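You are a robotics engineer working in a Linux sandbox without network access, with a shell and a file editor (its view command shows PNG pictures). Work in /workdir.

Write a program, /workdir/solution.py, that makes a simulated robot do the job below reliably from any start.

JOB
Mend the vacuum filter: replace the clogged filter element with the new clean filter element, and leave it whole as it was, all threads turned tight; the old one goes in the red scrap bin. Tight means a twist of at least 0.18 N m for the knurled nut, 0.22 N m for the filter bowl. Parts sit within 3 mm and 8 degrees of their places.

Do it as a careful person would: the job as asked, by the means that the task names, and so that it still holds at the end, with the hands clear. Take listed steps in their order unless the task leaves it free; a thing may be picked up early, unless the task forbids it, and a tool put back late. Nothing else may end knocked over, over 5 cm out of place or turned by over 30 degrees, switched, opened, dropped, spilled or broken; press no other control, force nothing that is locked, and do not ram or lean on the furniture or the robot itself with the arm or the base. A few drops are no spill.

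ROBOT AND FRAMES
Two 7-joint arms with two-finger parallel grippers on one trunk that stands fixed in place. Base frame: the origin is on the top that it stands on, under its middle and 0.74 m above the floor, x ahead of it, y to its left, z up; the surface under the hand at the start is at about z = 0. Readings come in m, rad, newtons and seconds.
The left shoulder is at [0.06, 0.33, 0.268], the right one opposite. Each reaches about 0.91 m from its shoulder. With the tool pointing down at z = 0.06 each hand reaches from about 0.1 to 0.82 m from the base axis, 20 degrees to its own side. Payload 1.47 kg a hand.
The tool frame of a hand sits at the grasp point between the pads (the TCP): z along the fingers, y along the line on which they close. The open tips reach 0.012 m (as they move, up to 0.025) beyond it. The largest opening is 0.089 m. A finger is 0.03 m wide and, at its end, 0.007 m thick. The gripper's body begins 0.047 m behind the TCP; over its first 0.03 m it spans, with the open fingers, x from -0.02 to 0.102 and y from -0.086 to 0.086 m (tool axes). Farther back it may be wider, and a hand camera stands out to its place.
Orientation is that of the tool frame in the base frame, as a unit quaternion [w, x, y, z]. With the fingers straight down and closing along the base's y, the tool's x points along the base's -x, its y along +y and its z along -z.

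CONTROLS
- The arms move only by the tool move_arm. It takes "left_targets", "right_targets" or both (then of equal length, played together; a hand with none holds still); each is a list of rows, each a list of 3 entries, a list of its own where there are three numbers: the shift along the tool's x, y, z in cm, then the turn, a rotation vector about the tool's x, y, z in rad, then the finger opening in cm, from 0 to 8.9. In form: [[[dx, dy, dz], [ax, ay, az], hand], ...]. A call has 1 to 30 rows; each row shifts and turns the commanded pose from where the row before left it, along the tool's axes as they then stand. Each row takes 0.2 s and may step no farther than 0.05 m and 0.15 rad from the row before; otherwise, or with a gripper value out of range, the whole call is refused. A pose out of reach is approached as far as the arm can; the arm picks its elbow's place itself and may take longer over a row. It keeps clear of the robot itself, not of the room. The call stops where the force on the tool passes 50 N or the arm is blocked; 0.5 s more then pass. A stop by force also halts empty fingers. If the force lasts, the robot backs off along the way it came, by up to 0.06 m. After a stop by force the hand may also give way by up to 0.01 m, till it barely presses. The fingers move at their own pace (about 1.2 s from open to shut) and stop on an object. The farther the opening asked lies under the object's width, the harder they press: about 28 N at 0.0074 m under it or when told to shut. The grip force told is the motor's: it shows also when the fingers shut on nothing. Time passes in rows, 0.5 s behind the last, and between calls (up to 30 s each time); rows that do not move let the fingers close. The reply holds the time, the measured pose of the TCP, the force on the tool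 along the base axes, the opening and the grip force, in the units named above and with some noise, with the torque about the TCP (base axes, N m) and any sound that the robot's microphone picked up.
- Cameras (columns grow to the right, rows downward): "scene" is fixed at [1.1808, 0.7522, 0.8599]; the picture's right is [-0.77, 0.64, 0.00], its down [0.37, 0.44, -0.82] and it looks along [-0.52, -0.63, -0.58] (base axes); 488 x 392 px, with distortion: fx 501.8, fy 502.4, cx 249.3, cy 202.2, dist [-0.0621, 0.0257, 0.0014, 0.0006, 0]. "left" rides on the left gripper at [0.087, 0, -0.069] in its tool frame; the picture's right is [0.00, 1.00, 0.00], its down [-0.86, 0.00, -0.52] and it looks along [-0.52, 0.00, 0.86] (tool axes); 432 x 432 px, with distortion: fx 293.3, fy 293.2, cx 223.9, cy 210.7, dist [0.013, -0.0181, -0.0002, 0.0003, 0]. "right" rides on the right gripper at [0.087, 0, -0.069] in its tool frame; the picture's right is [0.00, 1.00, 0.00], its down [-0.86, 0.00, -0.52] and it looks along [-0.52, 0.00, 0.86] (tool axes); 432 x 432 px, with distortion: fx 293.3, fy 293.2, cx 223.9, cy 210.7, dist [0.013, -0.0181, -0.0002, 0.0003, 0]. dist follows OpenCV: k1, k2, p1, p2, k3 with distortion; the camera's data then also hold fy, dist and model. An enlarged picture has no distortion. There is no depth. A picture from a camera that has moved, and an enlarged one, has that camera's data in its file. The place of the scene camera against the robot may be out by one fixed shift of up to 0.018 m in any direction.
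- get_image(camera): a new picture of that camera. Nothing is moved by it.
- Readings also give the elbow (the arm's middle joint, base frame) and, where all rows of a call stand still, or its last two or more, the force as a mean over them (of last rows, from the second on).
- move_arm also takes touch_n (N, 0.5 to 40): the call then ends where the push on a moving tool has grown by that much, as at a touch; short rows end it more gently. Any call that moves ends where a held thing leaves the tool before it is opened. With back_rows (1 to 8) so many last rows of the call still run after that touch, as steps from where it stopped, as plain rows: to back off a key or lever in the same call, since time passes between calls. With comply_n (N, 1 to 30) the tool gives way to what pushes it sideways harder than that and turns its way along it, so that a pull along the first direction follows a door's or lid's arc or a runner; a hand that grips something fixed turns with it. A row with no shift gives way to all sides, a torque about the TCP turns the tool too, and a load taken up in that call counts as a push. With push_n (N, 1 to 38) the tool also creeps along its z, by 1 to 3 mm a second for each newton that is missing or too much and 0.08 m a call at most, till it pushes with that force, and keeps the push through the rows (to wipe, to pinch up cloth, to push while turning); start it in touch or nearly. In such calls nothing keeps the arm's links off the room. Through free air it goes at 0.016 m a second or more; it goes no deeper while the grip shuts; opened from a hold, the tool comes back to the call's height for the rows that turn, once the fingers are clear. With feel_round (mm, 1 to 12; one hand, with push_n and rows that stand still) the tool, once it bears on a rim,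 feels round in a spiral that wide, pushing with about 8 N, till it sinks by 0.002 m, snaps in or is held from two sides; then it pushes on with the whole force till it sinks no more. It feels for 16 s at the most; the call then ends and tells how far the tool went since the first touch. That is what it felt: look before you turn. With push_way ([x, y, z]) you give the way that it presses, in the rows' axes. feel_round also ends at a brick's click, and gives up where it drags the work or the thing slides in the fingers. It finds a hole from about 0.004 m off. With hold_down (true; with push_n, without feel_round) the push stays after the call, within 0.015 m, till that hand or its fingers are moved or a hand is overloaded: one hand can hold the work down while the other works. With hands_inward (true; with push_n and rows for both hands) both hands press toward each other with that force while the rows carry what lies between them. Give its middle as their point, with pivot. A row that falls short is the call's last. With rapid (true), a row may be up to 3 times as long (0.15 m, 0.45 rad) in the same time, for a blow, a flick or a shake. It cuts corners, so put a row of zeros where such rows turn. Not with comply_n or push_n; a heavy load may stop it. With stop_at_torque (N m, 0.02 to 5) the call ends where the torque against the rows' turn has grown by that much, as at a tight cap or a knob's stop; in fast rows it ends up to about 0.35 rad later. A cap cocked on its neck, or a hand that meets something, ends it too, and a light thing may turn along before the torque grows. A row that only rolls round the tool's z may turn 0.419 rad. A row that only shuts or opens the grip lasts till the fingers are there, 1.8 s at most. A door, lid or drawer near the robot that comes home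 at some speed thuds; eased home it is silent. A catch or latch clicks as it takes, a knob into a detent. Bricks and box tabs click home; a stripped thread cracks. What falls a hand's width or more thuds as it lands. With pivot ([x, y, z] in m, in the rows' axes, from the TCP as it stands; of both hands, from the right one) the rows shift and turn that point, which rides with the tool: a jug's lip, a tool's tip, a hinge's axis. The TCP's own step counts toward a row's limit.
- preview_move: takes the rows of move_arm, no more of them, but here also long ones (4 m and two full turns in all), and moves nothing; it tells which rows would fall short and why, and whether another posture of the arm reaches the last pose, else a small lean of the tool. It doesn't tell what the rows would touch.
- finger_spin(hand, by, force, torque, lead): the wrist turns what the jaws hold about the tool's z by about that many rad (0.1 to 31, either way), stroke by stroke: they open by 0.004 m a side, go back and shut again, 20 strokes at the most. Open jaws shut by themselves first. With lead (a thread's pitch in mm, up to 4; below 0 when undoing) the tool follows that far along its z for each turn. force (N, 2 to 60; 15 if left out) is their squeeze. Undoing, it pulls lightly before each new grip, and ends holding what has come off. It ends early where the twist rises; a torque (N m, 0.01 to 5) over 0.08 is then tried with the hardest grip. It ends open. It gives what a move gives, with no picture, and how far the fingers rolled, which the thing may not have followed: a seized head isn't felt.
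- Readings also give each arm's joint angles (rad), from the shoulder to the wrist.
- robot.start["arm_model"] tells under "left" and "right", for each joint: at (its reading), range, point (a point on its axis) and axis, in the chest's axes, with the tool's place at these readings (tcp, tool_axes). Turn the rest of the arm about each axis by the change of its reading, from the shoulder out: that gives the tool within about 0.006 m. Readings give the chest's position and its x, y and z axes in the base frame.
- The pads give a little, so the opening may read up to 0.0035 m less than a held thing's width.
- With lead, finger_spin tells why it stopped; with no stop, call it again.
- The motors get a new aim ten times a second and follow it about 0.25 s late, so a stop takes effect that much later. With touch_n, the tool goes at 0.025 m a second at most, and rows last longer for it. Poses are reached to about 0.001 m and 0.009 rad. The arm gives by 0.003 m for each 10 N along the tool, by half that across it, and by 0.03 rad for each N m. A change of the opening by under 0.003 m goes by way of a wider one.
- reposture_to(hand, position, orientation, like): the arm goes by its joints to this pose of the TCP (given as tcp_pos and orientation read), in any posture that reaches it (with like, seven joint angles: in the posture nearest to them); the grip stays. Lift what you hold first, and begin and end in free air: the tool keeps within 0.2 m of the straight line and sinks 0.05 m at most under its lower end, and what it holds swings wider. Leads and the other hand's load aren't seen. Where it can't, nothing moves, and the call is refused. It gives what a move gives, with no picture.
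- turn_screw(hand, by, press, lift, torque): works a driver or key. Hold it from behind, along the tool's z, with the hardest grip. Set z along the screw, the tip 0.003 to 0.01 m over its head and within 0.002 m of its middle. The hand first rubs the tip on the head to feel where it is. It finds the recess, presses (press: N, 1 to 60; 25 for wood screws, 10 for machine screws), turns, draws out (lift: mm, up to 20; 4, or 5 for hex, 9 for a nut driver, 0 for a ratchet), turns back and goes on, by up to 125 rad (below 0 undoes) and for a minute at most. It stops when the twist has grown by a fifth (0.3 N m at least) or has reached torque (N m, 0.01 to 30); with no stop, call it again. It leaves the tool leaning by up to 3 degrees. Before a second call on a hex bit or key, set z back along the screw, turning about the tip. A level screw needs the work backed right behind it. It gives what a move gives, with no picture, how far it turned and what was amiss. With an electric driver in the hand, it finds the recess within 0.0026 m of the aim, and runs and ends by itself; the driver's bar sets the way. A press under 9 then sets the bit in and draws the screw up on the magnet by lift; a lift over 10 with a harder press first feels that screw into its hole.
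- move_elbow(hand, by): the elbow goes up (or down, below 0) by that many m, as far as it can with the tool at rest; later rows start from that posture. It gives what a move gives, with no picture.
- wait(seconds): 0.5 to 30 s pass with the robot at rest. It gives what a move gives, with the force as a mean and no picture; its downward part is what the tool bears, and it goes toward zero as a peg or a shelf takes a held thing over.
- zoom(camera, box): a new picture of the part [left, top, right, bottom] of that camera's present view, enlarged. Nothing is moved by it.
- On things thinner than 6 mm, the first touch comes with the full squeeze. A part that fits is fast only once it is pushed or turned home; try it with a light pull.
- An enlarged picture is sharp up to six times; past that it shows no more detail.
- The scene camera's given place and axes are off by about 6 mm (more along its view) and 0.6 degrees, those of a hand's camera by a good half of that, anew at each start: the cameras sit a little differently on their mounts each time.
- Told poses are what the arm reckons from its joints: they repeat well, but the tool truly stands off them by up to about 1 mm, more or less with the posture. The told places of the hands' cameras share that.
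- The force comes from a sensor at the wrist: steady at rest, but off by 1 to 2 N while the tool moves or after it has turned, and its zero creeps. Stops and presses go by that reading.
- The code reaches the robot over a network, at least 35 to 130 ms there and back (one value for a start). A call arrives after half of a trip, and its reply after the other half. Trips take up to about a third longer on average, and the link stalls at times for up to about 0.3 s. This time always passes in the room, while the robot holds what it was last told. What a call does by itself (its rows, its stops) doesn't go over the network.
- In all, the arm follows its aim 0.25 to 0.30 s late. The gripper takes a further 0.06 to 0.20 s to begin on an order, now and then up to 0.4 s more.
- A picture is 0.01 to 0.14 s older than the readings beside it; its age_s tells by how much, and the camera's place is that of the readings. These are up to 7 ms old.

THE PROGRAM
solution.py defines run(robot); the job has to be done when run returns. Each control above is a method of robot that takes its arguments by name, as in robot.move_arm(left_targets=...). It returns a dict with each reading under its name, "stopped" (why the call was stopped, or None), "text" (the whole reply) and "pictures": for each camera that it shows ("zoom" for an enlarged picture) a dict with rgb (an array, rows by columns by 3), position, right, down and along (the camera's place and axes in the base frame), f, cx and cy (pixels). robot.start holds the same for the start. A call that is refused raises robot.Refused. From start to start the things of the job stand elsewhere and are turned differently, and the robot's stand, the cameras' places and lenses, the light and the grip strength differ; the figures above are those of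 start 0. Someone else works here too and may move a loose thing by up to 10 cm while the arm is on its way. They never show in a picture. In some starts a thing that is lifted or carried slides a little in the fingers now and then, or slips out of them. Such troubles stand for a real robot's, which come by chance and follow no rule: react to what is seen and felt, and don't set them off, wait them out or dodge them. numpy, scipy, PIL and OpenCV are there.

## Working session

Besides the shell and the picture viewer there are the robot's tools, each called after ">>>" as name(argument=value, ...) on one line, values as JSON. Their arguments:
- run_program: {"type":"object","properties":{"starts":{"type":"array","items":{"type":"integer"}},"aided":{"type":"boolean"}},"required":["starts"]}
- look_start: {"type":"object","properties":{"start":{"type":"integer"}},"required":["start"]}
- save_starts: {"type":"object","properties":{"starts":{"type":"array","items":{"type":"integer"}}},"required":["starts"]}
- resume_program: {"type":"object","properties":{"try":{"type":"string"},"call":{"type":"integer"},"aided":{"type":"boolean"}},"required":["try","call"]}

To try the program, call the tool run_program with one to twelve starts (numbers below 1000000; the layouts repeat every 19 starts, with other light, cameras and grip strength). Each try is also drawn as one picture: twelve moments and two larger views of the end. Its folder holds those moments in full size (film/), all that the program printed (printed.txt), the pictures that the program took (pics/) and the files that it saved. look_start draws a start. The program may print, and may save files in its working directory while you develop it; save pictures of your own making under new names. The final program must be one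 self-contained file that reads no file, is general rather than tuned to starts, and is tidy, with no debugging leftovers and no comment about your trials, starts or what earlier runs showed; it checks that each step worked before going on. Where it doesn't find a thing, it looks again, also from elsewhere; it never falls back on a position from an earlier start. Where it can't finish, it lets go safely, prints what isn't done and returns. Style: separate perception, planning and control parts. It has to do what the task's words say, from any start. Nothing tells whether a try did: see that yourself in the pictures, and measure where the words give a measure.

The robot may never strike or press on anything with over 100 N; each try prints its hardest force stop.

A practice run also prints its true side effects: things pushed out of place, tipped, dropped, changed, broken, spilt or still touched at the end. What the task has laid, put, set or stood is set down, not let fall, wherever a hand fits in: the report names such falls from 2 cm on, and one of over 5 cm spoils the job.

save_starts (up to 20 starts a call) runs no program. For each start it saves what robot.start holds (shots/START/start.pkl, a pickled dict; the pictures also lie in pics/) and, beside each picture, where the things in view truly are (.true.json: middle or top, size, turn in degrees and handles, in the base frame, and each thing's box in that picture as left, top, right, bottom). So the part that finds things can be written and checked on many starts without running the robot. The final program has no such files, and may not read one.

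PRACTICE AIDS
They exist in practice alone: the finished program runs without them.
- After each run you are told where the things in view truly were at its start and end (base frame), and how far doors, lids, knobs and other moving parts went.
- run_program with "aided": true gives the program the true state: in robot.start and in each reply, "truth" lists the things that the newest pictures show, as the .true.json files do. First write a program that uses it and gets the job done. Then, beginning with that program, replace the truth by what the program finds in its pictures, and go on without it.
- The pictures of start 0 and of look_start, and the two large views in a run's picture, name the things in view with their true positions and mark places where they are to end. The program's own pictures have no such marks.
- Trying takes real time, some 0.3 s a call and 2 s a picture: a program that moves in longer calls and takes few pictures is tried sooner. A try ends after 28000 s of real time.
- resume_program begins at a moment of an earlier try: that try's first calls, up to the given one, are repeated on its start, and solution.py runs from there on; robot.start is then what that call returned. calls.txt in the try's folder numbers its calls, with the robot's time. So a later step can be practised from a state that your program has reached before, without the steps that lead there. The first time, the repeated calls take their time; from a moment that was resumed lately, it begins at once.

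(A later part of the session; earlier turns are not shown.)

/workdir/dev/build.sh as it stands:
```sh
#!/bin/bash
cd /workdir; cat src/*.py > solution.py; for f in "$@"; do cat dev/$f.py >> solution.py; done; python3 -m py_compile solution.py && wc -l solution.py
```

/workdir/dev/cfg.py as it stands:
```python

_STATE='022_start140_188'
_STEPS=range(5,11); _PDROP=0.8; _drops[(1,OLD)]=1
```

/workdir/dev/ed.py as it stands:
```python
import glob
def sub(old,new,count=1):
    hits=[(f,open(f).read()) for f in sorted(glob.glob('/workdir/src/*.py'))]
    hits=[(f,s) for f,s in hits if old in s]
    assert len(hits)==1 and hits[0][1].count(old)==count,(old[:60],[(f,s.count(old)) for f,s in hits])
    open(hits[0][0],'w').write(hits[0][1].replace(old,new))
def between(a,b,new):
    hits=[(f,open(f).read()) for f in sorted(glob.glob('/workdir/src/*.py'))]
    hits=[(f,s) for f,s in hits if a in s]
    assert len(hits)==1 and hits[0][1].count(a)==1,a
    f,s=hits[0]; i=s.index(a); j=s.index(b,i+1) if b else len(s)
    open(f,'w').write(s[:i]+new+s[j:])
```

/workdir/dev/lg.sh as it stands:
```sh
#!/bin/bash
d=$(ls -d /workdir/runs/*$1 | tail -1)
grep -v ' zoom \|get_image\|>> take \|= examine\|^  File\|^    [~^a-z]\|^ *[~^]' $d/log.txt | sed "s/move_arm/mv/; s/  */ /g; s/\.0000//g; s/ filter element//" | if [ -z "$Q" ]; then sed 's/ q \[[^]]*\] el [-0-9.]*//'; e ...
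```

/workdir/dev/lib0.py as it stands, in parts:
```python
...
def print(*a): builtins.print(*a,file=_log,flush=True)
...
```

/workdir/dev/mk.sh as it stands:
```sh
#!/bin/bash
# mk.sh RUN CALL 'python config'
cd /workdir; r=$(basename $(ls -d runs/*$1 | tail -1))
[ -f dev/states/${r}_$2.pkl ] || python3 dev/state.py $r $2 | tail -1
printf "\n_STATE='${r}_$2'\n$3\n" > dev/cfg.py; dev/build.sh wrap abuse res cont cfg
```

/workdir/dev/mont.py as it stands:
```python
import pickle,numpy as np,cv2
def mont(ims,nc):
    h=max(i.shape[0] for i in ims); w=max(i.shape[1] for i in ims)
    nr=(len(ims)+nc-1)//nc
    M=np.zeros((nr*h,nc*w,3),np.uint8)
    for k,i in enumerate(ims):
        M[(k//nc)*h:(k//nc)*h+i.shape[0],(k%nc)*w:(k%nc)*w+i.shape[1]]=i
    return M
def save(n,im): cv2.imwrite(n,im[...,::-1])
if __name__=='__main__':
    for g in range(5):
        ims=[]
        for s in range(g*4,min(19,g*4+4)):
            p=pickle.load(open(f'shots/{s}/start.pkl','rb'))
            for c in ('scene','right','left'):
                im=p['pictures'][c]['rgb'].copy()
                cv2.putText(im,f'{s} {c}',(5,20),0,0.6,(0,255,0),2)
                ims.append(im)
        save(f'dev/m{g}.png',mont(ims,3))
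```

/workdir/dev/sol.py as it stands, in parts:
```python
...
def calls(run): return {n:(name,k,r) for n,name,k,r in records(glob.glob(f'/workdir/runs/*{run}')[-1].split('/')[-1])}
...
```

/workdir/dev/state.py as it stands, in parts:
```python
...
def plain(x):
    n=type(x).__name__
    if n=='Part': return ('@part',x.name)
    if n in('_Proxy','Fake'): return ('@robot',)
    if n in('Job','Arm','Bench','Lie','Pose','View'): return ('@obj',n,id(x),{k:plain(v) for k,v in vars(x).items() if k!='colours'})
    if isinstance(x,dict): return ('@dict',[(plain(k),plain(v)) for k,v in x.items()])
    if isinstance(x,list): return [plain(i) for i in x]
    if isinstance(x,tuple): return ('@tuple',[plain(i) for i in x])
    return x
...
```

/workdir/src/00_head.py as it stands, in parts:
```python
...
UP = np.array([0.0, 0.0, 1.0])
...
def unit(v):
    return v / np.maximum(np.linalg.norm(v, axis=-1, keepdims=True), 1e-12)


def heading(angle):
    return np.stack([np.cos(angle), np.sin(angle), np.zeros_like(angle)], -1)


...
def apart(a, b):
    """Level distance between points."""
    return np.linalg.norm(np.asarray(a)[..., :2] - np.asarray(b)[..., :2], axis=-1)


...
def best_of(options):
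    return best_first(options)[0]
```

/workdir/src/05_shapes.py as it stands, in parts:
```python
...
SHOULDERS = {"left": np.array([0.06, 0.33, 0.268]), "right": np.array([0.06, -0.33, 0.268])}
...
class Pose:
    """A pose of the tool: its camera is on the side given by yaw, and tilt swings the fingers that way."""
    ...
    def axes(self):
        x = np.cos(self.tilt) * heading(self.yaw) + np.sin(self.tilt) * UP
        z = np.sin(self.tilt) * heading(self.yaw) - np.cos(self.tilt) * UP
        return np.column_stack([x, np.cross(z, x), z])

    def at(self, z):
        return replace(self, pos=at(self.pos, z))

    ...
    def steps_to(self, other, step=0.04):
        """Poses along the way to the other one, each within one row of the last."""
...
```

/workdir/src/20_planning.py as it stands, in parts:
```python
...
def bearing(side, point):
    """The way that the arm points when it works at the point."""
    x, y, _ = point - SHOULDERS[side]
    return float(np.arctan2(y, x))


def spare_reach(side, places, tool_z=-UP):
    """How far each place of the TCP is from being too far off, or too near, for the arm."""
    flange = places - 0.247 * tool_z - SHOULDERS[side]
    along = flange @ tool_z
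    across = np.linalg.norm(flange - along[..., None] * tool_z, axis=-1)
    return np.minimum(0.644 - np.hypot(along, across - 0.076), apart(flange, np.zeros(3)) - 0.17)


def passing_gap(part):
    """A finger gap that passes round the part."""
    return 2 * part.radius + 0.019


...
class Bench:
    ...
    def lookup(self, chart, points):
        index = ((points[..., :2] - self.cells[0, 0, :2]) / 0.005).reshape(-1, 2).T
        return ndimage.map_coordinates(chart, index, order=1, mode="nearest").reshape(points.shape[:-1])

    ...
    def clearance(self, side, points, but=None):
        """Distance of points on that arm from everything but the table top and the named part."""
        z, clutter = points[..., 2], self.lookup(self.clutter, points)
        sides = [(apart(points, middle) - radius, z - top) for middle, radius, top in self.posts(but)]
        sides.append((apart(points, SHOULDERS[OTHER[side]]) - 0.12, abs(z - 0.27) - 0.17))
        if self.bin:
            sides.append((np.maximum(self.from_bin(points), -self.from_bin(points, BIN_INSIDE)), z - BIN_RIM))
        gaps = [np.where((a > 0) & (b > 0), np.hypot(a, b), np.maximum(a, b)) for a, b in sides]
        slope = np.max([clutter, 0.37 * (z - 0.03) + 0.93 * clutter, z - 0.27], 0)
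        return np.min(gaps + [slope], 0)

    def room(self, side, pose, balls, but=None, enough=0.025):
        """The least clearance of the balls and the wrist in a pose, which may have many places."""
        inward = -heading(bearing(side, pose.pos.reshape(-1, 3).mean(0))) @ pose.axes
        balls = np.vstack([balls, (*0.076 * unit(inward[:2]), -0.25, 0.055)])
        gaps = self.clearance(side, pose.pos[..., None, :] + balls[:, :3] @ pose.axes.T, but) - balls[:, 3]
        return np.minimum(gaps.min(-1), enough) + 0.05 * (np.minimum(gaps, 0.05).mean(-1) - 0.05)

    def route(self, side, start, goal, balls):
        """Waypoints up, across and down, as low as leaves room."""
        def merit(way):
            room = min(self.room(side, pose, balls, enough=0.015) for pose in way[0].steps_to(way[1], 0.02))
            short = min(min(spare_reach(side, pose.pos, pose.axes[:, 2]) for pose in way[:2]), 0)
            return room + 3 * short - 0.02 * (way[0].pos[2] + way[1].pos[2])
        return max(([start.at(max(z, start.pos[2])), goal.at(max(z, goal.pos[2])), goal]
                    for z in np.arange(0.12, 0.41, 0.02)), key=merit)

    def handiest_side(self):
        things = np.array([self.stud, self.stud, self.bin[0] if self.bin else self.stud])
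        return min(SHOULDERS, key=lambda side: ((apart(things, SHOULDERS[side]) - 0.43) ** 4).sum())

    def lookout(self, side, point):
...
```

>>> resume_program(try="022_start140", call=188, aided=true)

```text
start 140: the program ran to its end; ended at 311 s after 0 calls; force stops 0; side effects: filter clogged was dropped, not set down; picture: runs/023_start140/film.png
truly, at the start (base frame, m): clean filter element middle [0.031, -0.082, 0.028], turned 27.0 degrees; baffle cap middle [0.14, 0.08, 0.1], turned -90.0 degrees; knurled nut middle [0.14, 0.08, 0.114], turned -90.0 degrees; filter bowl middle [0.14, 0.08, 0.088], turned -90.0 degrees; clogged filter element middle [0.14, 0.08, 0.07], turned -90.0 degrees; leaflet middle [0.39, 0.2, 0.133], turned -96.0 degrees
truly, at the end (base frame, m): clean filter element middle [0.031, -0.082, 0.028], turned 27.0 degrees; baffle cap middle [0.32, -0.111, 0.006], turned -161.0 degrees; knurled nut middle [0.18, -0.005, 0.012], turned 175.0 degrees; filter bowl middle [0.189, -0.09, 0.046], turned 44.0 degrees; clogged filter element middle [0.282, -0.102, 0.017], turned 12.0 degrees; red scrap bin top [0.021, 0.201, 0.003], turned -82.0 degrees; leaflet middle [0.39, 0.2, 0.133], turned -96.0 degrees; red scrap bin middle [0.008, 0.199, 0.038], turned -82.0 degrees
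Traceback (most recent call last):
  File "solution.py", line 1671, in run
    try: _probe(robot)
         ~~~~~~^^^^^^^
  File "solution.py", line 1675, in _probe
    job=_resume(robot,_STATE); steps=job.steps()
  File "solution.py", line 1665, in _resume
    old=_revive(_pk.load(open(f'/workdir/dev/states/{name}.pkl','rb')),px,{})
                ~~~~~~~~^^^^^^^^^^^^^^^^^^^^^^^^^^^^^^^^^^^^^^^^^^^^^^
ModuleNotFoundError: No module named 'sol'
```

```bash
cd /workdir/dev && sed -i "s/if k!='colours'/if k not in('colours','troubles')/" state.py && rm states/* && ./mk.sh 022_start140 188 '_STEPS=range(5,11); _PDROP=0.8; _drops[(1,OLD)]=1'
```

```text
[] {'clean element': array([ 0.03 , -0.083,  0.   ]), 'filter bowl': array([ 0.188, -0.091,  0.   ]), 'knurled nut': array([ 0.179, -0.009,  0.021]), 'baffle cap': array([ 0.318, -0.111,  0.   ]), 'clogged element': array([ 0.275, -0.074,  0.017])} right None
1683 solution.py
```

>>> resume_program(try="022_start140", call=188, aided=true)

```text
start 140: the program ran to its end; ended at 445 s after 63 calls; force stops 0; side effects: none; picture: runs/024_start140/film.png
truly, at the start (base frame, m): clean filter element middle [0.031, -0.082, 0.028], turned 27.0 degrees; baffle cap middle [0.14, 0.08, 0.1], turned -90.0 degrees; knurled nut middle [0.14, 0.08, 0.114], turned -90.0 degrees; filter bowl middle [0.14, 0.08, 0.088], turned -90.0 degrees; clogged filter element middle [0.14, 0.08, 0.07], turned -90.0 degrees; leaflet middle [0.39, 0.2, 0.133], turned -96.0 degrees
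truly, at the end (base frame, m): clean filter element middle [0.031, -0.082, 0.028], turned 27.0 degrees; baffle cap middle [0.318, -0.111, 0.006], turned -161.0 degrees; knurled nut middle [0.18, -0.005, 0.012], turned 175.0 degrees; filter bowl middle [0.189, -0.09, 0.046], turned 44.0 degrees; clogged filter element middle [0.033, 0.198, 0.031], turned -79.0 degrees; red scrap bin top [0.021, 0.201, 0.003], turned -82.0 degrees; red scrap bin middle [0.008, 0.199, 0.038], turned -82.0 degrees; leaflet middle [0.459, 0.176, 0.133], turned -78.0 degrees
## fit clogged element 0.95 err [-0.  1. -1.] tilt 0 true 176
!! pick_up Trouble('the left arm did not get where it was sent')
!! pick_up Trouble('the left arm did not get where it was sent')
!! pick_up Trouble('the left arm did not get where it was sent')
!! pick_up Trouble('the left arm did not get where it was sent')
STOPPED fit the clean element the left arm did not get where it was sent
```

```bash
cd /workdir && W=260 dev/lg.sh 024_start140 | sed 's/ F \[[^]]*\] Tz [-0-9.]*//' | sed -n '9,100p' | cut -c1-250
```

```text
 T red scrap bin [0.008, 0.199, 0.038] tilt 0 yaw -82.0 [0.0, 0.075]
 = reachable [[-0.0019,Pose[ 6.5 188.8 59.7],-0.95,-0.45]] [-0.0019,Pose[ 6.5 188.8 59.7],-0.95,-0.45] 0.8s
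 190 319.2 r mv 10 [ 419.8 -329.1 331.1] gap 0.0885 0.1 
 191 320.3 r move_elbow 0 {'hand': 'right', 'by': 0.2} [ 419.9 -329.2 330.2] gap 0.0885 0.1 
 192 322.9 r mv 10 [ 280.1 -328.1 630.1] gap 0.0885 0.0 
 193 preview left hand would fall short: row 13 (row 13: the arm would meet the robot's body; short by 0.017 m and 0.052 rad; another posture of the arm reaches the last pose)
 194 preview left hand would fall short: row 20 (row 20: the arm would meet the robot's body; short by 0.101 m and 0.0 rad; no clear posture reaches the last pose from here; it does with the tool turned by [0.14, 
 195 preview left hand would fall short: row 9, 10, 11, 12, 13, 14 (row 9: the arm would meet the robot's body; short by 0.011 m and 0.035 rad; another posture of the arm reaches the last pose)
 = reachable [[0.0142,Pose[ 33.1 195.4 60.6],-1.47,-0.25]] [0.0089,Pose[ 32.4 195.4 60.6],-1.67,-0.25] 4.7s
 = plan_scrapping [] [left,-0.2500] 10.2s
>> fetch [clogged element,left,-0.2500]
>> pick_up [clogged element,left,-0.2500]
 = reachable [[-0.0301,Pose[ 283.1 -114.1 32. ],-1.37,-0.45]] [-0.0301,Pose[ 283.1 -114.1 32. ],-1.37,-0.45] 1.3s
 = reachable [[-0.0301,Pose[ 283.1 -114.1 32. ],-1.37,-0.45]] [-0.0301,Pose[ 283.1 -114.1 32. ],-1.37,-0.45] 1.1s
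 199 335.9 l mv 17 [ 283.2 -114. 125.7] gap 0.0529 0.1 
 200 337.2 l move_elbow 0 {'hand': 'left', 'by': 0.2} [ 284.1 -114.2 126.2] gap 0.0529 0.0 
 = fit_near [clogged element] [0.9074,Lie[272.9 -68.2 12.2][ 0.21 -0.98 0. ]] 0.3s
 202 338.6 l mv 2 [ 283.1 -114.2 126.3] gap 0.0529 0.0 
 203 343.1 l mv 19 {'touch_n': 4} [ 283.2 -115. 38.2] gap 0.0529 0.1 {'stopped': '19 (left hand): touch'}
 = fit_near [clogged element] [0.8969,Lie[274.1 -67.9 12.3][ 0.19 -0.98 0. ]] 0.3s
 205 344.6 l mv 2 {'touch_n': 4} [ 283.6 -115.3 38.2] gap 0.0529 0.2 {'stopped': '2 (left hand): touch'}
 T baffle cap [0.32, -0.112, 0.006] tilt 0 yaw -161.0 [0.0, 0.012]
 T clogged [0.283, -0.102, 0.017] tilt 90 yaw 9.0 [-0.004, 0.038]
 206 346.7 l mv 1 [ 284. -116.8 40.6] gap 0.0319 27.9 
 T baffle cap [0.319, -0.112, 0.006] tilt 0 yaw -161.0 [0.0, 0.012]
 T clogged [0.28, -0.101, 0.017] tilt 90 yaw 12.0 [-0.004, 0.038]
 = grip Lie[-29.2 0. 40.1][ 0.9 0. -0.43]
 207 348.4 l mv 5 [ 283.2 -114.2 140.1] gap 0.0319 27.3 
 T baffle cap [0.318, -0.111, 0.006] tilt 0 yaw -161.0 [0.0, 0.012]
 T clogged [0.279, -0.098, 0.116] tilt 90 yaw 12.0 [0.095, 0.137]
>> put_aside [left]
 T clogged [0.28, -0.098, 0.117] tilt 90 yaw 12.0 [0.095, 0.138]
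 = reachable [[0.0948,Pose[ 318.1 -200.1 45.3],-2.66,1.05]] [0.0948,Pose[ 318.1 -200.1 45.3],-2.66,1.05] 0.6s
 209 355.5 l mv 20 [ 317.8 -201.7 147. ] gap 0.0319 27.0 {'the left forea': ''}
 T clogged [0.297, -0.213, 0.129] tilt 176 yaw -47.0 [0.099, 0.158]
 T leaflet [0.447, 0.177, 0.133] tilt 0 yaw -81.0 [0.0, 0.265]
 210 357.0 l move_elbow 0 {'hand': 'left', 'by': 0.2} [ 318.3 -202. 147.4] gap 0.0319 26.8 
 T clogged [0.298, -0.213, 0.129] tilt 176 yaw -47.0 [0.099, 0.158]
>> set_down [Pose[ 318.1 -200.1 45.3],-2.66,1.05,0.0531]
 211 362.3 l mv 23 {'touch_n': 3} [ 318. -202.2 47.4] gap 0.0319 26.7 {'stopped': '23 (left hand): touch', 'the left forea': ''}
 T clogged [0.297, -0.213, 0.029] tilt 176 yaw -47.0 [-0.001, 0.058]
 T leaflet [0.459, 0.176, 0.133] tilt 0 yaw -78.0 [0.0, 0.265]
 212 363.8 l mv 1 [ 318.9 -201.9 47.2] gap 0.0532 0.1 
 213 365.2 l mv 4 [ 318.4 -201.5 124.2] gap 0.0532 0.0 
>> look_again [clogged element,[ 0.2982 -0.2127 0.028 ]]
>> locate [clogged element,[[ 0.2982 -0.2127 0.028 ]]]
 214 372.9 l mv 30 [392.3 404.8 327.2] gap 0.0532 0.0 
 215 373.9 l mv 2 [397.4 451.6 329. ] gap 0.0532 0.1 
 216 376.6 l mv 10 [267. 403. 630.] gap 0.0532 0.1 
>> examine [clogged element,[ 0.2982 -0.2127 0.028 ]]
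 217 380.6 r mv 12 [ 315.5 -208.3 189.1] gap 0.0885 0.0 
 218 381.7 r move_elbow 0 {'hand': 'right', 'by': 0.2} [ 315.7 -208.4 188.9] gap 0.0885 0.0 
 220 384.0 r mv 7 [ 315. -209.7 188.4] gap 0.0885 0.1 
 221 384.9 r move_elbow 0 {'hand': 'right', 'by': 0.2} [ 315.1 -209.7 188.6] gap 0.0885 0.0 
 223 387.2 r mv 7 [ 314.6 -210.4 187.6] gap 0.0885 0.1 
 224 388.6 r move_elbow 0 {'hand': 'right', 'by': 0.2} [ 314.9 -210.3 187.6] gap 0.0885 0.1 
 = fit_anyhow [clogged element] [0.9485,Lie[ 296.8 -211.5 0. ][-0. 0. 1.]] 1.7s
## fit clogged element 0.95 err [-0. 1. -1.] tilt 0 true 176
>> pick_up [clogged element,left,-0.2500]
 226 395.8 r mv 19 [ 420.3 -328.4 331. ] gap 0.0885 0.1 
 227 398.2 r mv 9 [ 278.8 -328.8 630.2] gap 0.0885 0.1 
 = reachable [[0.0250,Pose[ 298.1 -214.5 57.6],-1.16,-0.25]] [0.0250,Pose[ 298.1 -214.5 57.6],-1.16,-0.25] 1.4s
 = reachable [[0.0250,Pose[ 298.1 -214.5 57.6],-1.16,-0.25]] [0.0250,Pose[ 298.1 -214.5 57.6],-1.16,-0.25] 1.3s
 230 407.2 l mv 18 [ 294.1 -213.3 125.5] gap 0.0532 0.0 
 231 408.6 l move_elbow 0 {'hand': 'left', 'by': 0.2} [ 294.3 -213.2 125.7] gap 0.0532 0.0 
 = fit_near [clogged element] [0.9796,Lie[ 295.3 -208. -5.2][0. 0. 1.]] 0.2s
 233 410.8 l mv 2 [ 297.6 -214.5 124. ] gap 0.0532 0.1 
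 234 414.2 l mv 14 {'touch_n': 4} [ 297.5 -214.2 55.8] gap 0.0532 0.0 
 = fit_near [clogged element] [0.9437,Lie[ 295.1 -207.7 -5.3][0. 0. 1.]] 0.2s
 236 415.2 l mv 1 {'touch_n': 4} [ 298.5 -214.6 58.4] gap 0.0532 0.1 
 237 417.2 l mv 1 [ 298.1 -214.6 58.1] gap 0.0328 27.8 
 T clogged [0.297, -0.212, 0.028] tilt 180 yaw -50.0 [0.0, 0.056]
 = grip Lie[11. -0. 57.2][-0.24 0. -0.97]
 238 418.8 l mv 4 [ 297.8 -214. 156.8] gap 0.0328 27.9 
 T clogged [0.296, -0.212, 0.127] tilt 180 yaw -50.0 [0.099, 0.155]
>> put_in_bin []
 239 preview left hand would fall short: row 11 (row 11: the arm would meet the robot's body; short by 0.012 m and 0.0 rad; another posture of the arm reaches the last pose)
 T clogged [0.296, -0.212, 0.126] tilt 180 yaw -50.0 [0.098, 0.154]
 240 preview left hand would fall short: row 11 (row 11: the arm would meet the robot's body; short by 0.024 m and 0.0 rad; another posture of the arm reaches the last pose)
 = reachable [[0.0142,Pose[ 33.1 195.3 61.1],-1.47,-0.25]] [0.0088,Pose[ 32.4 195.3 61.1],-1.67,-0.25] 2.2s
 242 427.5 l mv 21 [ 32. 195.6 155.5] gap 0.0328 28.2 
 T clogged [0.032, 0.198, 0.126] tilt 180 yaw -79.0 [0.098, 0.154]
 243 428.6 l move_elbow 0 {'hand': 'left', 'by': 0.2} [ 32. 195.7 155.7] gap 0.0328 27.5 
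 T clogged [0.033, 0.198, 0.126] tilt 180 yaw -79.0 [0.098, 0.154]
>> set_down [Pose[ 32.4 195.3 61.1],-1.67,-0.25,0.0441]
 245 433.8 l mv 22 {'touch_n': 3} [ 32.2 195.3 60.7] gap 0.0328 27.7 {'stopped': '22 (left hand): touch'}
 T clogged [0.033, 0.198, 0.031] tilt 180 yaw -79.0 [0.003, 0.059]
 246 434.8 l mv 1 [ 32.2 195.3 60.7] gap 0.044 0.0 
 247 436.0 l mv 3 [ 32.3 196. 126.7] gap 0.044 0.1 
>> install [clean element]
>> fetch [clean element,right,0]
>> pick_up [clean element,right,0]
```

View /workdir/runs/024_start140/film.png

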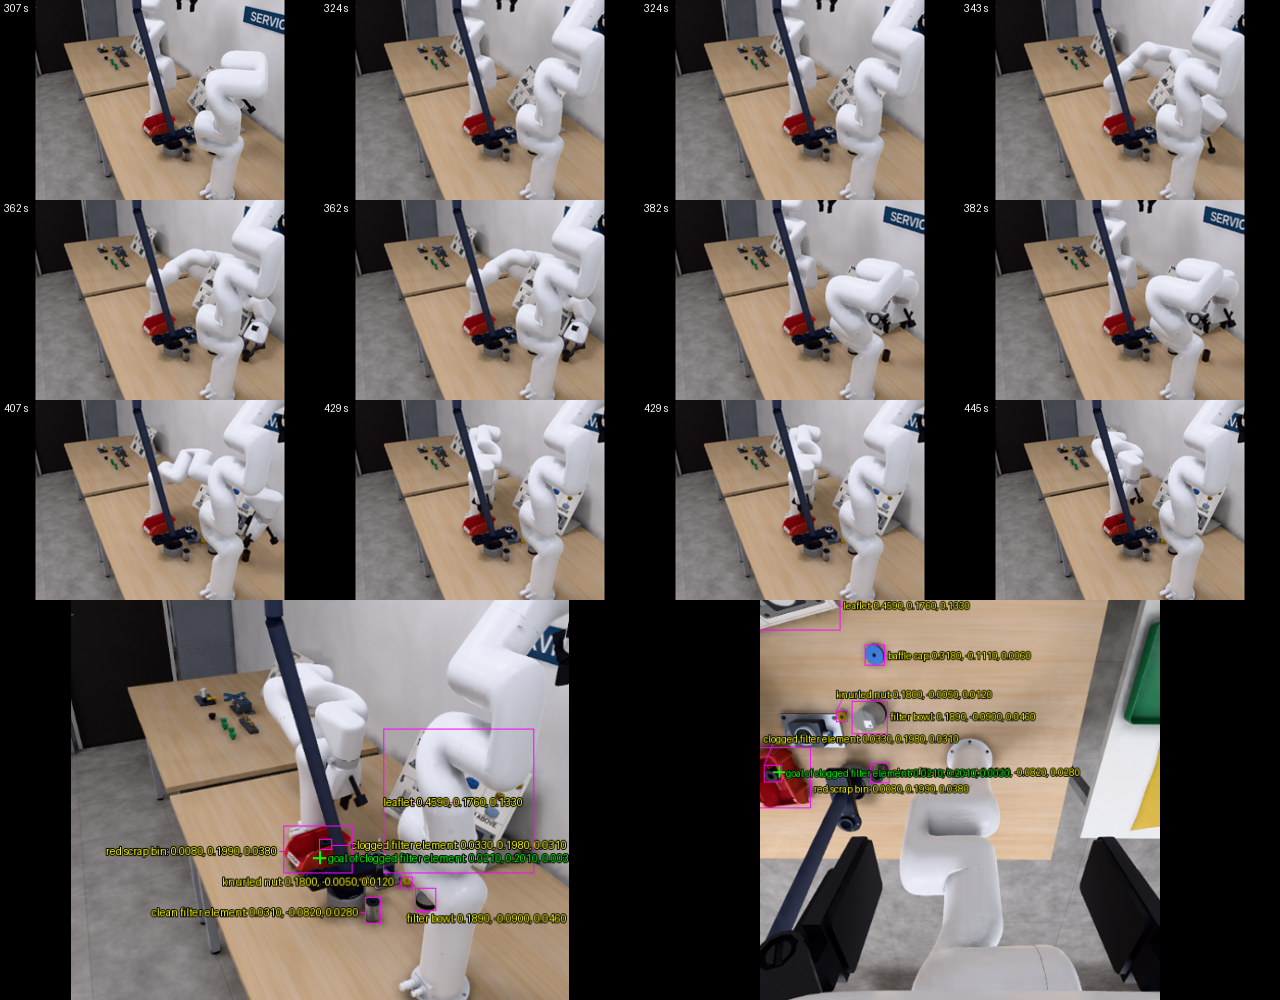

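```bash
cd /workdir && W=330 Q=1 dev/lg.sh 024_start140 | sed 's/ F \[[^]]*\] Tz [-0-9.]*//' | grep '^ 2[45][0-9] \|^ 209\|^ 211' | tail -9; cd dev; python3 - <<'EOF'
from sol import *
C=calls('024_start140'); r=C[209][2]; print([k for k in r if 'forea' in k], r['left_elbow'], C[211][2]['left_elbow'])
st=calls('022_start140')[0][2]
for s in ('left','right'):
    m=st['arm_model'][s]; print(s,m if s=='left' else [ (j['range']) for j in m['joints']] if 'joints' in m else '')
EOF
```

```text
 242 427.5 l mv 21 [ 32. 195.6 155.5] gap 0.0328 28.2 q [-0.9 1.1 2.7 3. -0.3 1.5 0.4] el 0.12 
 243 428.6 l move_elbow 0 {'hand': 'left', 'by': 0.2} [ 32. 195.7 155.7] gap 0.0328 27.5 q [-1.1 1.1 2.9 3. -0.2 1.5 0.3] el 0.06 
 245 433.8 l mv 22 {'touch_n': 3} [ 32.2 195.3 60.7] gap 0.0328 27.7 q [-1.2 0.8 2.8 3.2 -0.3 1. 0.3] el 0.05 {'stopped': '22 (left hand): touch'}
 246 434.8 l mv 1 [ 32.2 195.3 60.7] gap 0.044 0.0 q [-1.2 0.8 2.8 3.2 -0.3 1. 0.3] el 0.05 
 247 436.0 l mv 3 [ 32.3 196. 126.7] gap 0.044 0.1 q [-1. 1.1 2.7 3. -0.3 1.4 0.4] el 0.11 
 248 438.4 l mv 16 [ 68. 220.1 145.8] gap 0.044 0.0 q [-1.2 1.4 2.7 3. -0.4 1.6 0.5] el 0.15 
 249 440.8 l mv 16 [ 83.4 231. 154.6] gap 0.044 0.1 q [-1.6 1.3 2.9 3.1 -0.2 1.6 0.2] el 0.08 
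 250 443.0 l mv 15 [ 83.5 230.8 154.7] gap 0.044 0.1 q [-1.6 1.3 2.9 3. -0.2 1.6 0.2] el 0.08 
 251 445.1 l mv 15 [ 83.4 230.8 154.7] gap 0.044 0.1 q [-1.6 1.3 2.9 3. -0.2 1.6 0.2] el 0.08 
['the left forearm leant on something, up to 12 N'] [0.321, 0.262, 0.394] [0.2711, 0.1669, 0.4]
left {'at': [-0.86586, -0.34086, 0.42813, 1.99735, 0.14277, 1.45718, 2.66826], 'range': [[-3.05433, 3.05433], [-2.02458, 2.05949], [-3.05433, 3.05433], [-0.05236, 3.15905], [-3.05433, 3.05433], [-1.65806, 3.10669], [-3.05433, 3.05433]], 'point': [[0.06, 0.33, 0.0], [0.06, 0.33, 0.0], [-0.0035, 0.2554, 0.2762], [0.0423, 0.2756, 0.2921], [0.3575, 0.4257, 0.3297], [0.3575, 0.4257, 0.3297], [0.4252, 0.4603, 0.2327]], 'axis': [[0.0, 0.0, -1.0], [-0.7616, 0.648, 0.0], [0.2166, 0.2546, -0.9425], [-0.4393, 0.8876, 0.1388], [-0.8834, -0.4549, 0.113], [-0.4581, 0.8889, -0.0026], [-0.0015, 0.0022, 1.0]], 'slides': [False, False, False, False, False, False, False], 'tcp': [0.4255, 0.46, 0.0829], 'tool_axes': [[-1.0, -0.0024, -0.0015], [-0.0024, 1.0, -0.0022], [0.0015, -0.0022, -1.0]]}
right 
```

```bash
cd /workdir/dev && python3 - <<'EOF'
from ed import *
sub('''def passing_gap(part):''','''def forearm_balls(side, place, axes):
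    """Balls, in the frame of a tool that stands so, that fill the wrist and the forearm with the elbow up."""
    inward = -heading(bearing(side, place)) @ axes
    wrist = np.r_[0.076 * unit(inward[:2]), -0.25]
    line = SHOULDERS[side] - place - axes @ wrist
    bend = np.sqrt(max(0.324 ** 2 - line @ line / 4, 0))
    elbow = 0.55 * line + (bend - 0.07) * unit(np.cross(np.cross(line, UP), line))
    return np.array([(*wrist + share * elbow @ axes, 0.055) for share in (0, 0.25, 0.5, 0.75)])


def way_round(side, start, goal):
    """Poses from one to the other: straight, or in an arc where that would pass near the arm's own foot."""
    shoulder = SHOULDERS[side]
    if apart(np.linspace(start.pos, goal.pos, 9), shoulder).min() > 0.25:
        return [start, goal]
    ends = [(bearing(side, pose.pos), apart(pose.pos, shoulder), pose.pos[2], pose.yaw, pose.tilt) for pose in (start, goal)]
    arc = np.linspace(*ends, int(abs(ends[0][0] - ends[1][0]) / 0.4) + 2)[1:-1]
    return [start, *(Pose(at(shoulder + out * heading(way), z), yaw, tilt) for way, out, z, yaw, tilt in arc), goal]


def passing_gap(part):''')
between("        slope = np.max([clutter,","    def handiest_side",'''        slope = np.max([clutter, 0.37 * (z - 0.03) + 0.93 * clutter, z - 0.27], 0)
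        return np.min([*gaps, slope, self.lookup(self.inland, points)], 0)

    def room(self, side, pose, balls, but=None, enough=0.025):
        """The least clearance of the balls and the forearm in a pose, which may have many places."""
        balls = np.vstack([balls, forearm_balls(side, pose.pos.reshape(-1, 3).mean(0), pose.axes)])
        gaps = self.clearance(side, pose.pos[..., None, :] + balls[:, :3] @ pose.axes.T, but) - balls[:, 3]
        return np.minimum(gaps.min(-1), enough) + 0.05 * (np.minimum(gaps, 0.05).mean(-1) - 0.05)

    def route(self, side, start, goal, balls):
        """Waypoints up, across and down, as low as leaves room."""
        options = []
        for z in np.unique(np.maximum(np.arange(0.12, 0.41, 0.02), min(start.pos[2], goal.pos[2]))):
            way = way_round(side, start.at(max(z, start.pos[2])), goal.at(max(z, goal.pos[2])))
            poses = [pose for here, there in zip(way, way[1:]) for pose in here.steps_to(there, 0.02)]
            room = min(self.room(side, pose, balls, enough=0.015) for pose in poses)
            short = min(0, *(spare_reach(side, pose.pos, pose.axes[:, 2]) for pose in way))
            options.append((room + 3 * short - 0.02 * (way[0].pos[2] + way[-1].pos[2]), [*way, goal]))
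            if room > 0.013:
                break
        return best_of(options)[1]

''')
EOF
./mk.sh 024_start140 247 '_STEPS=range(6,11); _PDROP=0.9'; OMP_NUM_THREADS=1 python3 t9.py | cut -c1-150 | sed 's/Eerr.*rest/rest/' | sed -n '1p;4p;7,9p;21p'
```

```text
[] {'clean element': array([ 0.03 , -0.083,  0.   ]), 'filter bowl': array([ 0.188, -0.091,  0.   ]), 'knurled nut': array([ 0.179, -0.009,  0.021]), 'baffle cap': array([ 0.318, -0.111,  0.   ]), 'clogged element': array([0.033, 0.199, 0.   ])} left None
1706 solution.py
 0 19 left rest [0.166, 0.163, 0.159] scrap [(0.0166, 0.0), (0.0103, 0.25)] grip [(0.0246, 0.0), (0.0248, 0.0)] look 39 1 t [ 
 3 22 right rest [0.162, 0.173, 0.171] scrap [(0.0171, 0.0), (0.0146, -0.25)] grip [(0.0004, -0.45), (-0.0038, -0.6)] look 0 15
 6 25 right rest [0.156, 0.167, 0.158] scrap [(0.0051, 0.5), (-0.0016, 0.5)] grip [(0.025, 0.0), (0.025, 0.0)] look 0 1 t [ 6.
 7 26 right rest [0.157, 0.149, 0.148] scrap [(-0.0007, -0.45), (0.0093, -0.45)] grip [(-0.007, 0.0), (-0.0129, -0.25)] look 0 1
 8 27 right rest [0.126, 0.135, 0.128] scrap [(0.0172, 0.0), (0.0171, 0.0)] grip [(0.0224, 0.0), (0.0248, 0.0)] look 0 42 t [ 
18 37 left rest [0.166, 0.173, 0.158] scrap [(0.0005, 0.7), (-0.0121, 0.7)] grip [(0.024, 0.0), (0.0237, 0.0)] look 39 2 t [4.
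```

>>> resume_program(try="024_start140", call=247, aided=true)

```text
start 140: the program ran to its end; ended at 929 s after 346 calls; force stops 0; side effects: filter nut on the floor; picture: runs/025_start140/film.png
truly, at the start (base frame, m): clean filter element middle [0.031, -0.082, 0.028], turned 27.0 degrees; baffle cap middle [0.14, 0.08, 0.1], turned -90.0 degrees; knurled nut middle [0.14, 0.08, 0.114], turned -90.0 degrees; filter bowl middle [0.14, 0.08, 0.088], turned -90.0 degrees; clogged filter element middle [0.14, 0.08, 0.07], turned -90.0 degrees; leaflet middle [0.39, 0.2, 0.133], turned -96.0 degrees
truly, at the end (base frame, m): clean filter element middle [0.14, 0.08, 0.07], turned 8.0 degrees; baffle cap middle [0.14, 0.08, 0.1], turned -116.0 degrees; knurled nut middle [-2.67, 0.843, -0.727], turned -25.0 degrees; filter bowl middle [0.19, -0.091, 0.046], turned 44.0 degrees; clogged filter element middle [0.033, 0.198, 0.031], turned -79.0 degrees; red scrap bin top [0.021, 0.201, 0.003], turned -82.0 degrees
!! pick_up Lost('the clean element is not where it was')
## suspects clean element ([0.052, -0.159, 0.028], 0) [5, 27, 108, 179]
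## fit clean element 0.90 err [-1. -1.  0.] tilt 0 true 0
!! put_aside Lost('the clean element slipped out of the fingers')
## suspects clean element ([0.117, -0.021, 0.021], 98) [279, 301, 56, 27]
## fit clean element 0.94 err [-1. -1. -1.] tilt 82 true 98
!! pick_up Trouble('the fingers do not get round the clean element')
## fit clean element 0.90 err [-2. -0.  0.] tilt 90 true 90
## fit clean element 0.88 err [-3. -1. -1.] tilt 0 true 176
!! put_on Lost('the baffle cap slipped out of the fingers')
## suspects baffle cap ([0.318, -0.111, 0.006], 0) [261, 41, 11, 69, 72]
## fit baffle cap 0.93 err [-22.  15.   0.] tilt 0 true 0
!! put_aside Lost('the knurled nut slipped out of the fingers')
## suspects knurled nut ([-2.589, 0.806, -0.727], 90) []
## suspects knurled nut ([-2.67, 0.843, -0.727], 90) []
## suspects knurled nut ([-2.67, 0.843, -0.727], 90) []
## suspects knurled nut ([-2.67, 0.843, -0.727], 90) [3367]
## suspects knurled nut ([-2.67, 0.843, -0.727], 90) []
## suspects knurled nut ([-2.67, 0.843, -0.727], 90) []
## suspects knurled nut ([-2.67, 0.843, -0.727], 90) []
!! locate Trouble('the knurled nut is not to be found')
## suspects knurled nut ([-2.67, 0.843, -0.727], 90) []
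## suspects knurled nut ([-2.67, 0.843, -0.727], 90) []
## suspects knurled nut ([-2.67, 0.843, -0.727], 90) []
## suspects knurled nut ([-2.67, 0.843, -0.727], 90) [3366, 3385]
## suspects knurled nut ([-2.67, 0.843, -0.727], 90) []
## suspects knurled nut ([-2.67, 0.843, -0.727], 90) []
## suspects knurled nut ([-2.67, 0.843, -0.727], 90) []
!! locate Trouble('the knurled nut is not to be found')
## suspects knurled nut ([-2.67, 0.843, -0.727], 90) []
## suspects knurled nut ([-2.67, 0.843, -0.727], 90) []
## suspects knurled nut ([-2.67, 0.843, -0.727], 90) []
## suspects knurled nut ([-2.67, 0.843, -0.727], 90) [3366, 3385]
## suspects knurled nut ([-2.67, 0.843, -0.727], 90) []
## suspects knurled nut ([-2.67, 0.843, -0.727], 90) []
## suspects knurled nut ([-2.67, 0.843, -0.727], 90) []
!! locate Trouble('the knurled nut is not to be found')
STOPPED fit the knurled nut the knurled nut is not to be found
```

```bash
cd /workdir; W=150 dev/lg.sh 025_start140 | sed 's/ F \[[^]]*\] Tz [-0-9.]*//' | grep -v 'move_elbow\|preview\|= suspects\|gap 0.088\|= fit_anyhow' | awk '/INJECT clean/{f=1} /## suspects knurled/{f=0} f' | sed "s/'stopped': //; s/(right hand): //" | head -130
```

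```text
!! INJECT clean element 4 13
 287 503.8 r mv 13 [ 326.3 -208.5 155.9] gap 0.0235 0.0 {'heard': 'thud'}
 T clean [0.117, -0.021, 0.021] tilt 98 yaw 15.0 [-0.003, 0.045]
!! put_aside Lost('the clean element slipped out of the fingers')
>> locate [clean element]
## suspects clean element ([0.117, -0.021, 0.021], 98) [279, 301, 56, 27]
>> examine [clean element,[ 0.117 -0.021 0.021]]
## fit clean element 0.94 err [-1. -1. -1.] tilt 82 true 98
>> install [clean element]
>> fetch [clean element,right,0]
>> pick_up [clean element,right,0]
 = reachable [[-0.0388,Pose[119.3 -33.5 33.2],-1.28,-0.60]] [-0.0388,Pose[119.3 -33.5 33.2],-1.28,-0.60] 0.1s
 = reachable [[-0.0388,Pose[119.3 -33.5 33.2],-1.28,-0.60]] [-0.0388,Pose[119.3 -33.5 33.2],-1.28,-0.60] 0.2s
 307 545.6 r mv 12 [117.6 -32.2 126.7] gap 0.0529 0.0 
 = fit_near [clean element] [0.8945,Lie[123.2 -46.8 16.1][-0.29 0.95 0.14]] 0.3s
 310 547.9 r mv 2 [118.5 -32.8 127. ] gap 0.0529 0.1 
 311 551.5 r mv 19 {'touch_n': 4} [118.2 -31.5 63.5] gap 0.0529 0.0 {'15 touch'}
 T filter bowl [0.19, -0.091, 0.046] tilt 0 yaw 44.0 [0.0, 0.092]
 = fit_near [clean element] [0.8103,Lie[122.9 -45.8 16.1][-0.28 0.95 0.14]] 0.3s
!! pick_up Trouble('the fingers do not get round the clean element')
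 313 553.0 r mv 3 [118.5 -33.4 127.1] gap 0.0529 0.1 
>> install [clean element]
>> fetch [clean element,right,0]
>> pick_up [clean element,right,0]
 = reachable [[-0.0359,Pose[118.6 -31. 33.2],-1.28,-0.60]] [-0.0408,Pose[117. -26. 37.5],1.87,0.25] 0.3s
 = reachable [[-0.0408,Pose[117. -26. 37.5],1.87,0.25]] [-0.0408,Pose[117. -26. 37.5],1.87,0.25] 0.4s
 316 561.0 r mv 30 [117.1 -26.6 199.8] gap 0.0529 0.0 
 317 562.0 r mv 2 [116.7 -27.3 126.5] gap 0.0529 0.0 
 = fit_near [clean element] [0.8816,Lie[124.1 -48.8 16.1][-0.29 0.95 0.14]] 0.2s
 320 564.9 r mv 2 [117.6 -29.4 127.3] gap 0.0529 0.1 
 321 569.1 r mv 18 {'touch_n': 4} [118.1 -28.4 38.2] gap 0.0529 0.0 
 = fit_near [clean element] [0.8281,Lie[124. -49.2 16.1][-0.29 0.95 0.14]] 0.2s
 323 570.2 r mv 1 {'touch_n': 4} [117.6 -30. 36.9] gap 0.0529 0.1 
 324 572.2 r mv 1 [117.6 -30. 36.8] gap 0.0319 27.7 
 T clean [0.116, -0.021, 0.021] tilt 99 yaw 15.0 [-0.004, 0.046]
 = grip Lie[-24.7 0. 15.1][ 0.99 -0. 0.11]
 325 573.8 r mv 5 [117.9 -30. 138.2] gap 0.0319 27.4 
 T clean [0.116, -0.021, 0.122] tilt 99 yaw 15.0 [0.097, 0.147]
>> put_aside [right]
 = reachable [[0.1303,Pose[ 313.7 -212.7 34.7],0.43,0.11]] [0.1303,Pose[ 313.7 -212.7 34.7],0.43,0.11] 0.1s
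 327 580.8 r mv 13 [ 313.9 -212.7 134.1] gap 0.0319 27.1 
 T clean [0.32, -0.21, 0.117] tilt 90 yaw -65.0 [0.096, 0.138]
 = fit_held [clean element] [0.7930,Lie[ 292.1 -222.1 116.4][ 0.91 0.42 -0. ]] 0.4s
 = grip Lie[-25.2 -0. 14.9][ 0.99 -0. 0.11]
>> set_down [Pose[ 313.7 -212.7 34.7],0.43,0.11,0.0531]
 330 587.9 r mv 22 {'touch_n': 3} [ 315.2 -211.7 33.5] gap 0.0319 27.3 {'22 touch'}
 T clean [0.322, -0.209, 0.017] tilt 90 yaw -65.0 [-0.004, 0.038]
 331 589.6 r mv 1 [ 315.2 -211.7 33.4] gap 0.0532 0.0 
 332 591.0 r mv 4 [ 314.6 -212.1 126.4] gap 0.0532 0.0 
>> look_again [clean element,[ 0.3194 -0.2098 0.017 ]]
>> locate [clean element,[[ 0.3194 -0.2098 0.017 ]]]
>> examine [clean element,[ 0.3194 -0.2098 0.017 ]]
## fit clean element 0.90 err [-2. -0. 0.] tilt 90 true 90
>> pick_up [clean element,right,0]
 = reachable [[-0.0006,Pose[ 331.9 -204. 32. ],0.44,-0.45]] [-0.0006,Pose[ 331.9 -204. 32. ],0.44,-0.45] 0.0s
 = reachable [[-0.0006,Pose[ 331.9 -204. 32. ],0.44,-0.45]] [-0.0006,Pose[ 331.9 -204. 32. ],0.44,-0.45] 0.1s
 343 608.3 r mv 19 [ 331.8 -203.6 127. ] gap 0.0529 0.1 
 = fit_near [clean element] [0.8842,Lie[ 294.6 -221. 17. ][0.9 0.43 0. ]] 0.3s
 345 609.4 r mv 1 [ 331.6 -203.6 127. ] gap 0.0529 0.0 
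 346 614.0 r mv 20 {'touch_n': 4} [ 331.8 -203.1 31. ] gap 0.0529 0.0 
 = fit_near [clean element] [0.8699,Lie[ 294.6 -220.7 17. ][0.9 0.43 0. ]] 0.3s
 348 615.2 r mv 1 {'touch_n': 4} [ 331.5 -204. 32. ] gap 0.0529 0.0 
 349 617.2 r mv 1 [ 331.5 -203.9 31.9] gap 0.0319 27.2 
 = grip Lie[-30.3 -0. 30.8][ 0.9 0. -0.43]
 350 618.6 r mv 4 [ 330.8 -203.6 131. ] gap 0.0319 27.7 
 T clean [0.321, -0.209, 0.116] tilt 90 yaw -65.0 [0.095, 0.137]
>> put_aside [right]
 = reachable [[0.1194,Pose[ 411.9 -152.8 41.7],1.09,1.05]] [0.1194,Pose[ 411.9 -152.8 41.7],1.09,1.05] 0.1s
 352 624.1 r mv 15 [ 411.8 -151.9 142.3] gap 0.0319 27.3 
 T clean [0.419, -0.139, 0.129] tilt 176 yaw -42.0 [0.1, 0.159]
 T clean [0.42, -0.14, 0.13] tilt 176 yaw -42.0 [0.1, 0.159]
 = fit_held [clean element] [0.8908,Lie[ 417.1 -142.2 100.9][0.03 0.07 1. ]] 0.4s
 = grip Lie[-30.5 -0. 30.6][ 0.9 -0. -0.43]
>> set_down [Pose[ 411.9 -152.8 41.7],1.09,1.05,0.0531]
 355 632.3 r mv 22 {'touch_n': 3} [ 413. -152.3 42.5] gap 0.0319 27.2 {'22 touch'}
 T clean [0.421, -0.14, 0.029] tilt 176 yaw -42.0 [0.0, 0.058]
 356 633.7 r mv 1 [ 412.3 -151.9 42.3] gap 0.0532 0.1 
 357 635.2 r mv 4 [ 411.9 -152. 123.9] gap 0.0532 0.0 
>> look_again [clean element,[ 0.4193 -0.1403 0.028 ]]
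>> locate [clean element,[[ 0.4193 -0.1403 0.028 ]]]
>> examine [clean element,[ 0.4193 -0.1403 0.028 ]]
## fit clean element 0.88 err [-3. -1. -1.] tilt 0 true 176
>> pick_up [clean element,right,0]
 = reachable [[0.0250,Pose[ 417.8 -140.9 58. ],-1.61,0.00]] [0.0250,Pose[ 417.8 -140.9 58. ],-1.61,0.00] 0.0s
 367 650.4 r mv 2 [ 417.8 -141.2 125.4] gap 0.0529 0.0 
 = fit_near [clean element] [0.8458,Lie[ 417.6 -140.3 -0. ][0. 0. 1.]] 0.2s
 369 652.4 r mv 1 [ 418. -141.3 125.4] gap 0.0529 0.1 
 370 655.8 r mv 14 {'touch_n': 4} [ 417.9 -141.1 58.6] gap 0.0529 0.1 
 = fit_near [clean element] [0.8876,Lie[ 418. -140.1 -0. ][0. 0. 1.]] 0.2s
 372 656.9 r mv 1 {'touch_n': 4} [ 418.5 -140.1 57.6] gap 0.0529 0.0 
 373 658.3 r mv 1 [ 418.6 -140.1 57.7] gap 0.0336 23.5 
 T clean [0.419, -0.141, 0.028] tilt 180 yaw -42.0 [0.0, 0.056]
 = grip Lie[-0.3 0. 57.7][ 0. 0. -1.]
 374 659.9 r mv 5 [ 417.9 -139.7 157.9] gap 0.0336 23.6 
 T clean [0.419, -0.141, 0.128] tilt 180 yaw -42.0 [0.1, 0.156]
>> put_on []
 T clean [0.419, -0.14, 0.128] tilt 180 yaw -42.0 [0.1, 0.157]
 = reachable [[0.0248,Pose[138.5 79.3 99.7],-0.72,0.00]] [0.0248,Pose[138.5 79.3 99.7],-0.72,0.00] 0.1s
 376 663.4 r mv 13 [137.6 78.2 183.6] gap 0.0336 23.7 
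 T clean [0.139, 0.078, 0.154] tilt 180 yaw 10.0 [0.126, 0.182]
 = fit_held [clean element] [0.9066,Lie[137. 78.5 125.3][0. 0. 1.]] 0.2s
 = grip Lie[-0.9 0. 58.3][ 0. -0. -1.]
 378 664.4 r mv 1 [139.2 78. 177.1] gap 0.0336 23.5 
 T clean [0.14, 0.078, 0.147] tilt 180 yaw 10.0 [0.119, 0.176]
 379 668.5 r mv 17 {'touch_n': 7} [138.9 79.1 99.4] gap 0.0333 23.7 {'17 touch'}
 T clean [0.14, 0.079, 0.07] tilt 180 yaw 9.0 [0.042, 0.098]
 380 669.8 r mv 1 [139.4 77.7 99.5] gap 0.0532 0.1 
 381 671.0 r mv 3 [139.3 77.6 152.6] gap 0.0532 0.0 
 = fit_on_stud [clean element] [0.8129,Lie[138.4 79.1 41.7][0. 0. 1.]] 0.1s
>> install [baffle cap]
>> fetch [baffle cap,right,0]
>> pick_up [baffle cap,right,0]
 = reachable [[0.0250,Pose[ 318.2 -111.2 26.5],-1.40,0.00]] [0.0250,Pose[ 318.2 -111.2 26.5],-1.40,0.00] 0.1s
 = reachable [[0.0250,Pose[ 318.2 -111.2 26.5],-1.40,0.00]] [0.0250,Pose[ 318.2 -111.2 26.5],-1.40,0.00] 0.0s
 385 673.6 r mv 7 [ 318.4 -112.2 125.6] gap 0.0591 0.1 
 = fit_near [baffle cap] [0.9171,Lie[ 316.3 -110.5 0. ][ 0. -0. 1.]] 0.1s
 387 674.6 r mv 1 [ 316.5 -111.2 125.3] gap 0.0591 0.1 
 388 679.2 r mv 20 {'touch_n': 4} [ 316.8 -111.5 27.6] gap 0.0591 0.1 
 = fit_near [baffle cap] [0.9614,Lie[ 316.8 -110. 0. ][ 0. -0. 1.]] 0.1s
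 390 680.2 r mv 1 {'touch_n': 4} [ 316.4 -110.3 26.6] gap 0.0591 0.1 
 391 681.6 r mv 1 [ 316.3 -110.4 26.6] gap 0.0403 24.7 
 = grip Lie[-0.3 -0. 26.6][ 0. -0. -1.]
 392 683.2 r mv 5 [ 316.4 -110. 128.9] gap 0.0403 25.6 
>> put_on []
 = reachable [[0.0250,Pose[138.6 79.2 120.6],-0.72,0.00]] [0.0250,Pose[138.6 79.2 120.6],-0.72,0.00] 0.1s
!! INJECT baffle cap 3 13
 394 686.7 r mv 13 [139.4 80.6 153.4] gap 0.0305 0.1 {'heard': 'thud'}
!! put_on Lost('the baffle cap slipped out of the fingers')
 395 687.7 r mv 2 [139.4 79.6 191.5] gap 0.0305 0.0 
>> locate [baffle cap]
```

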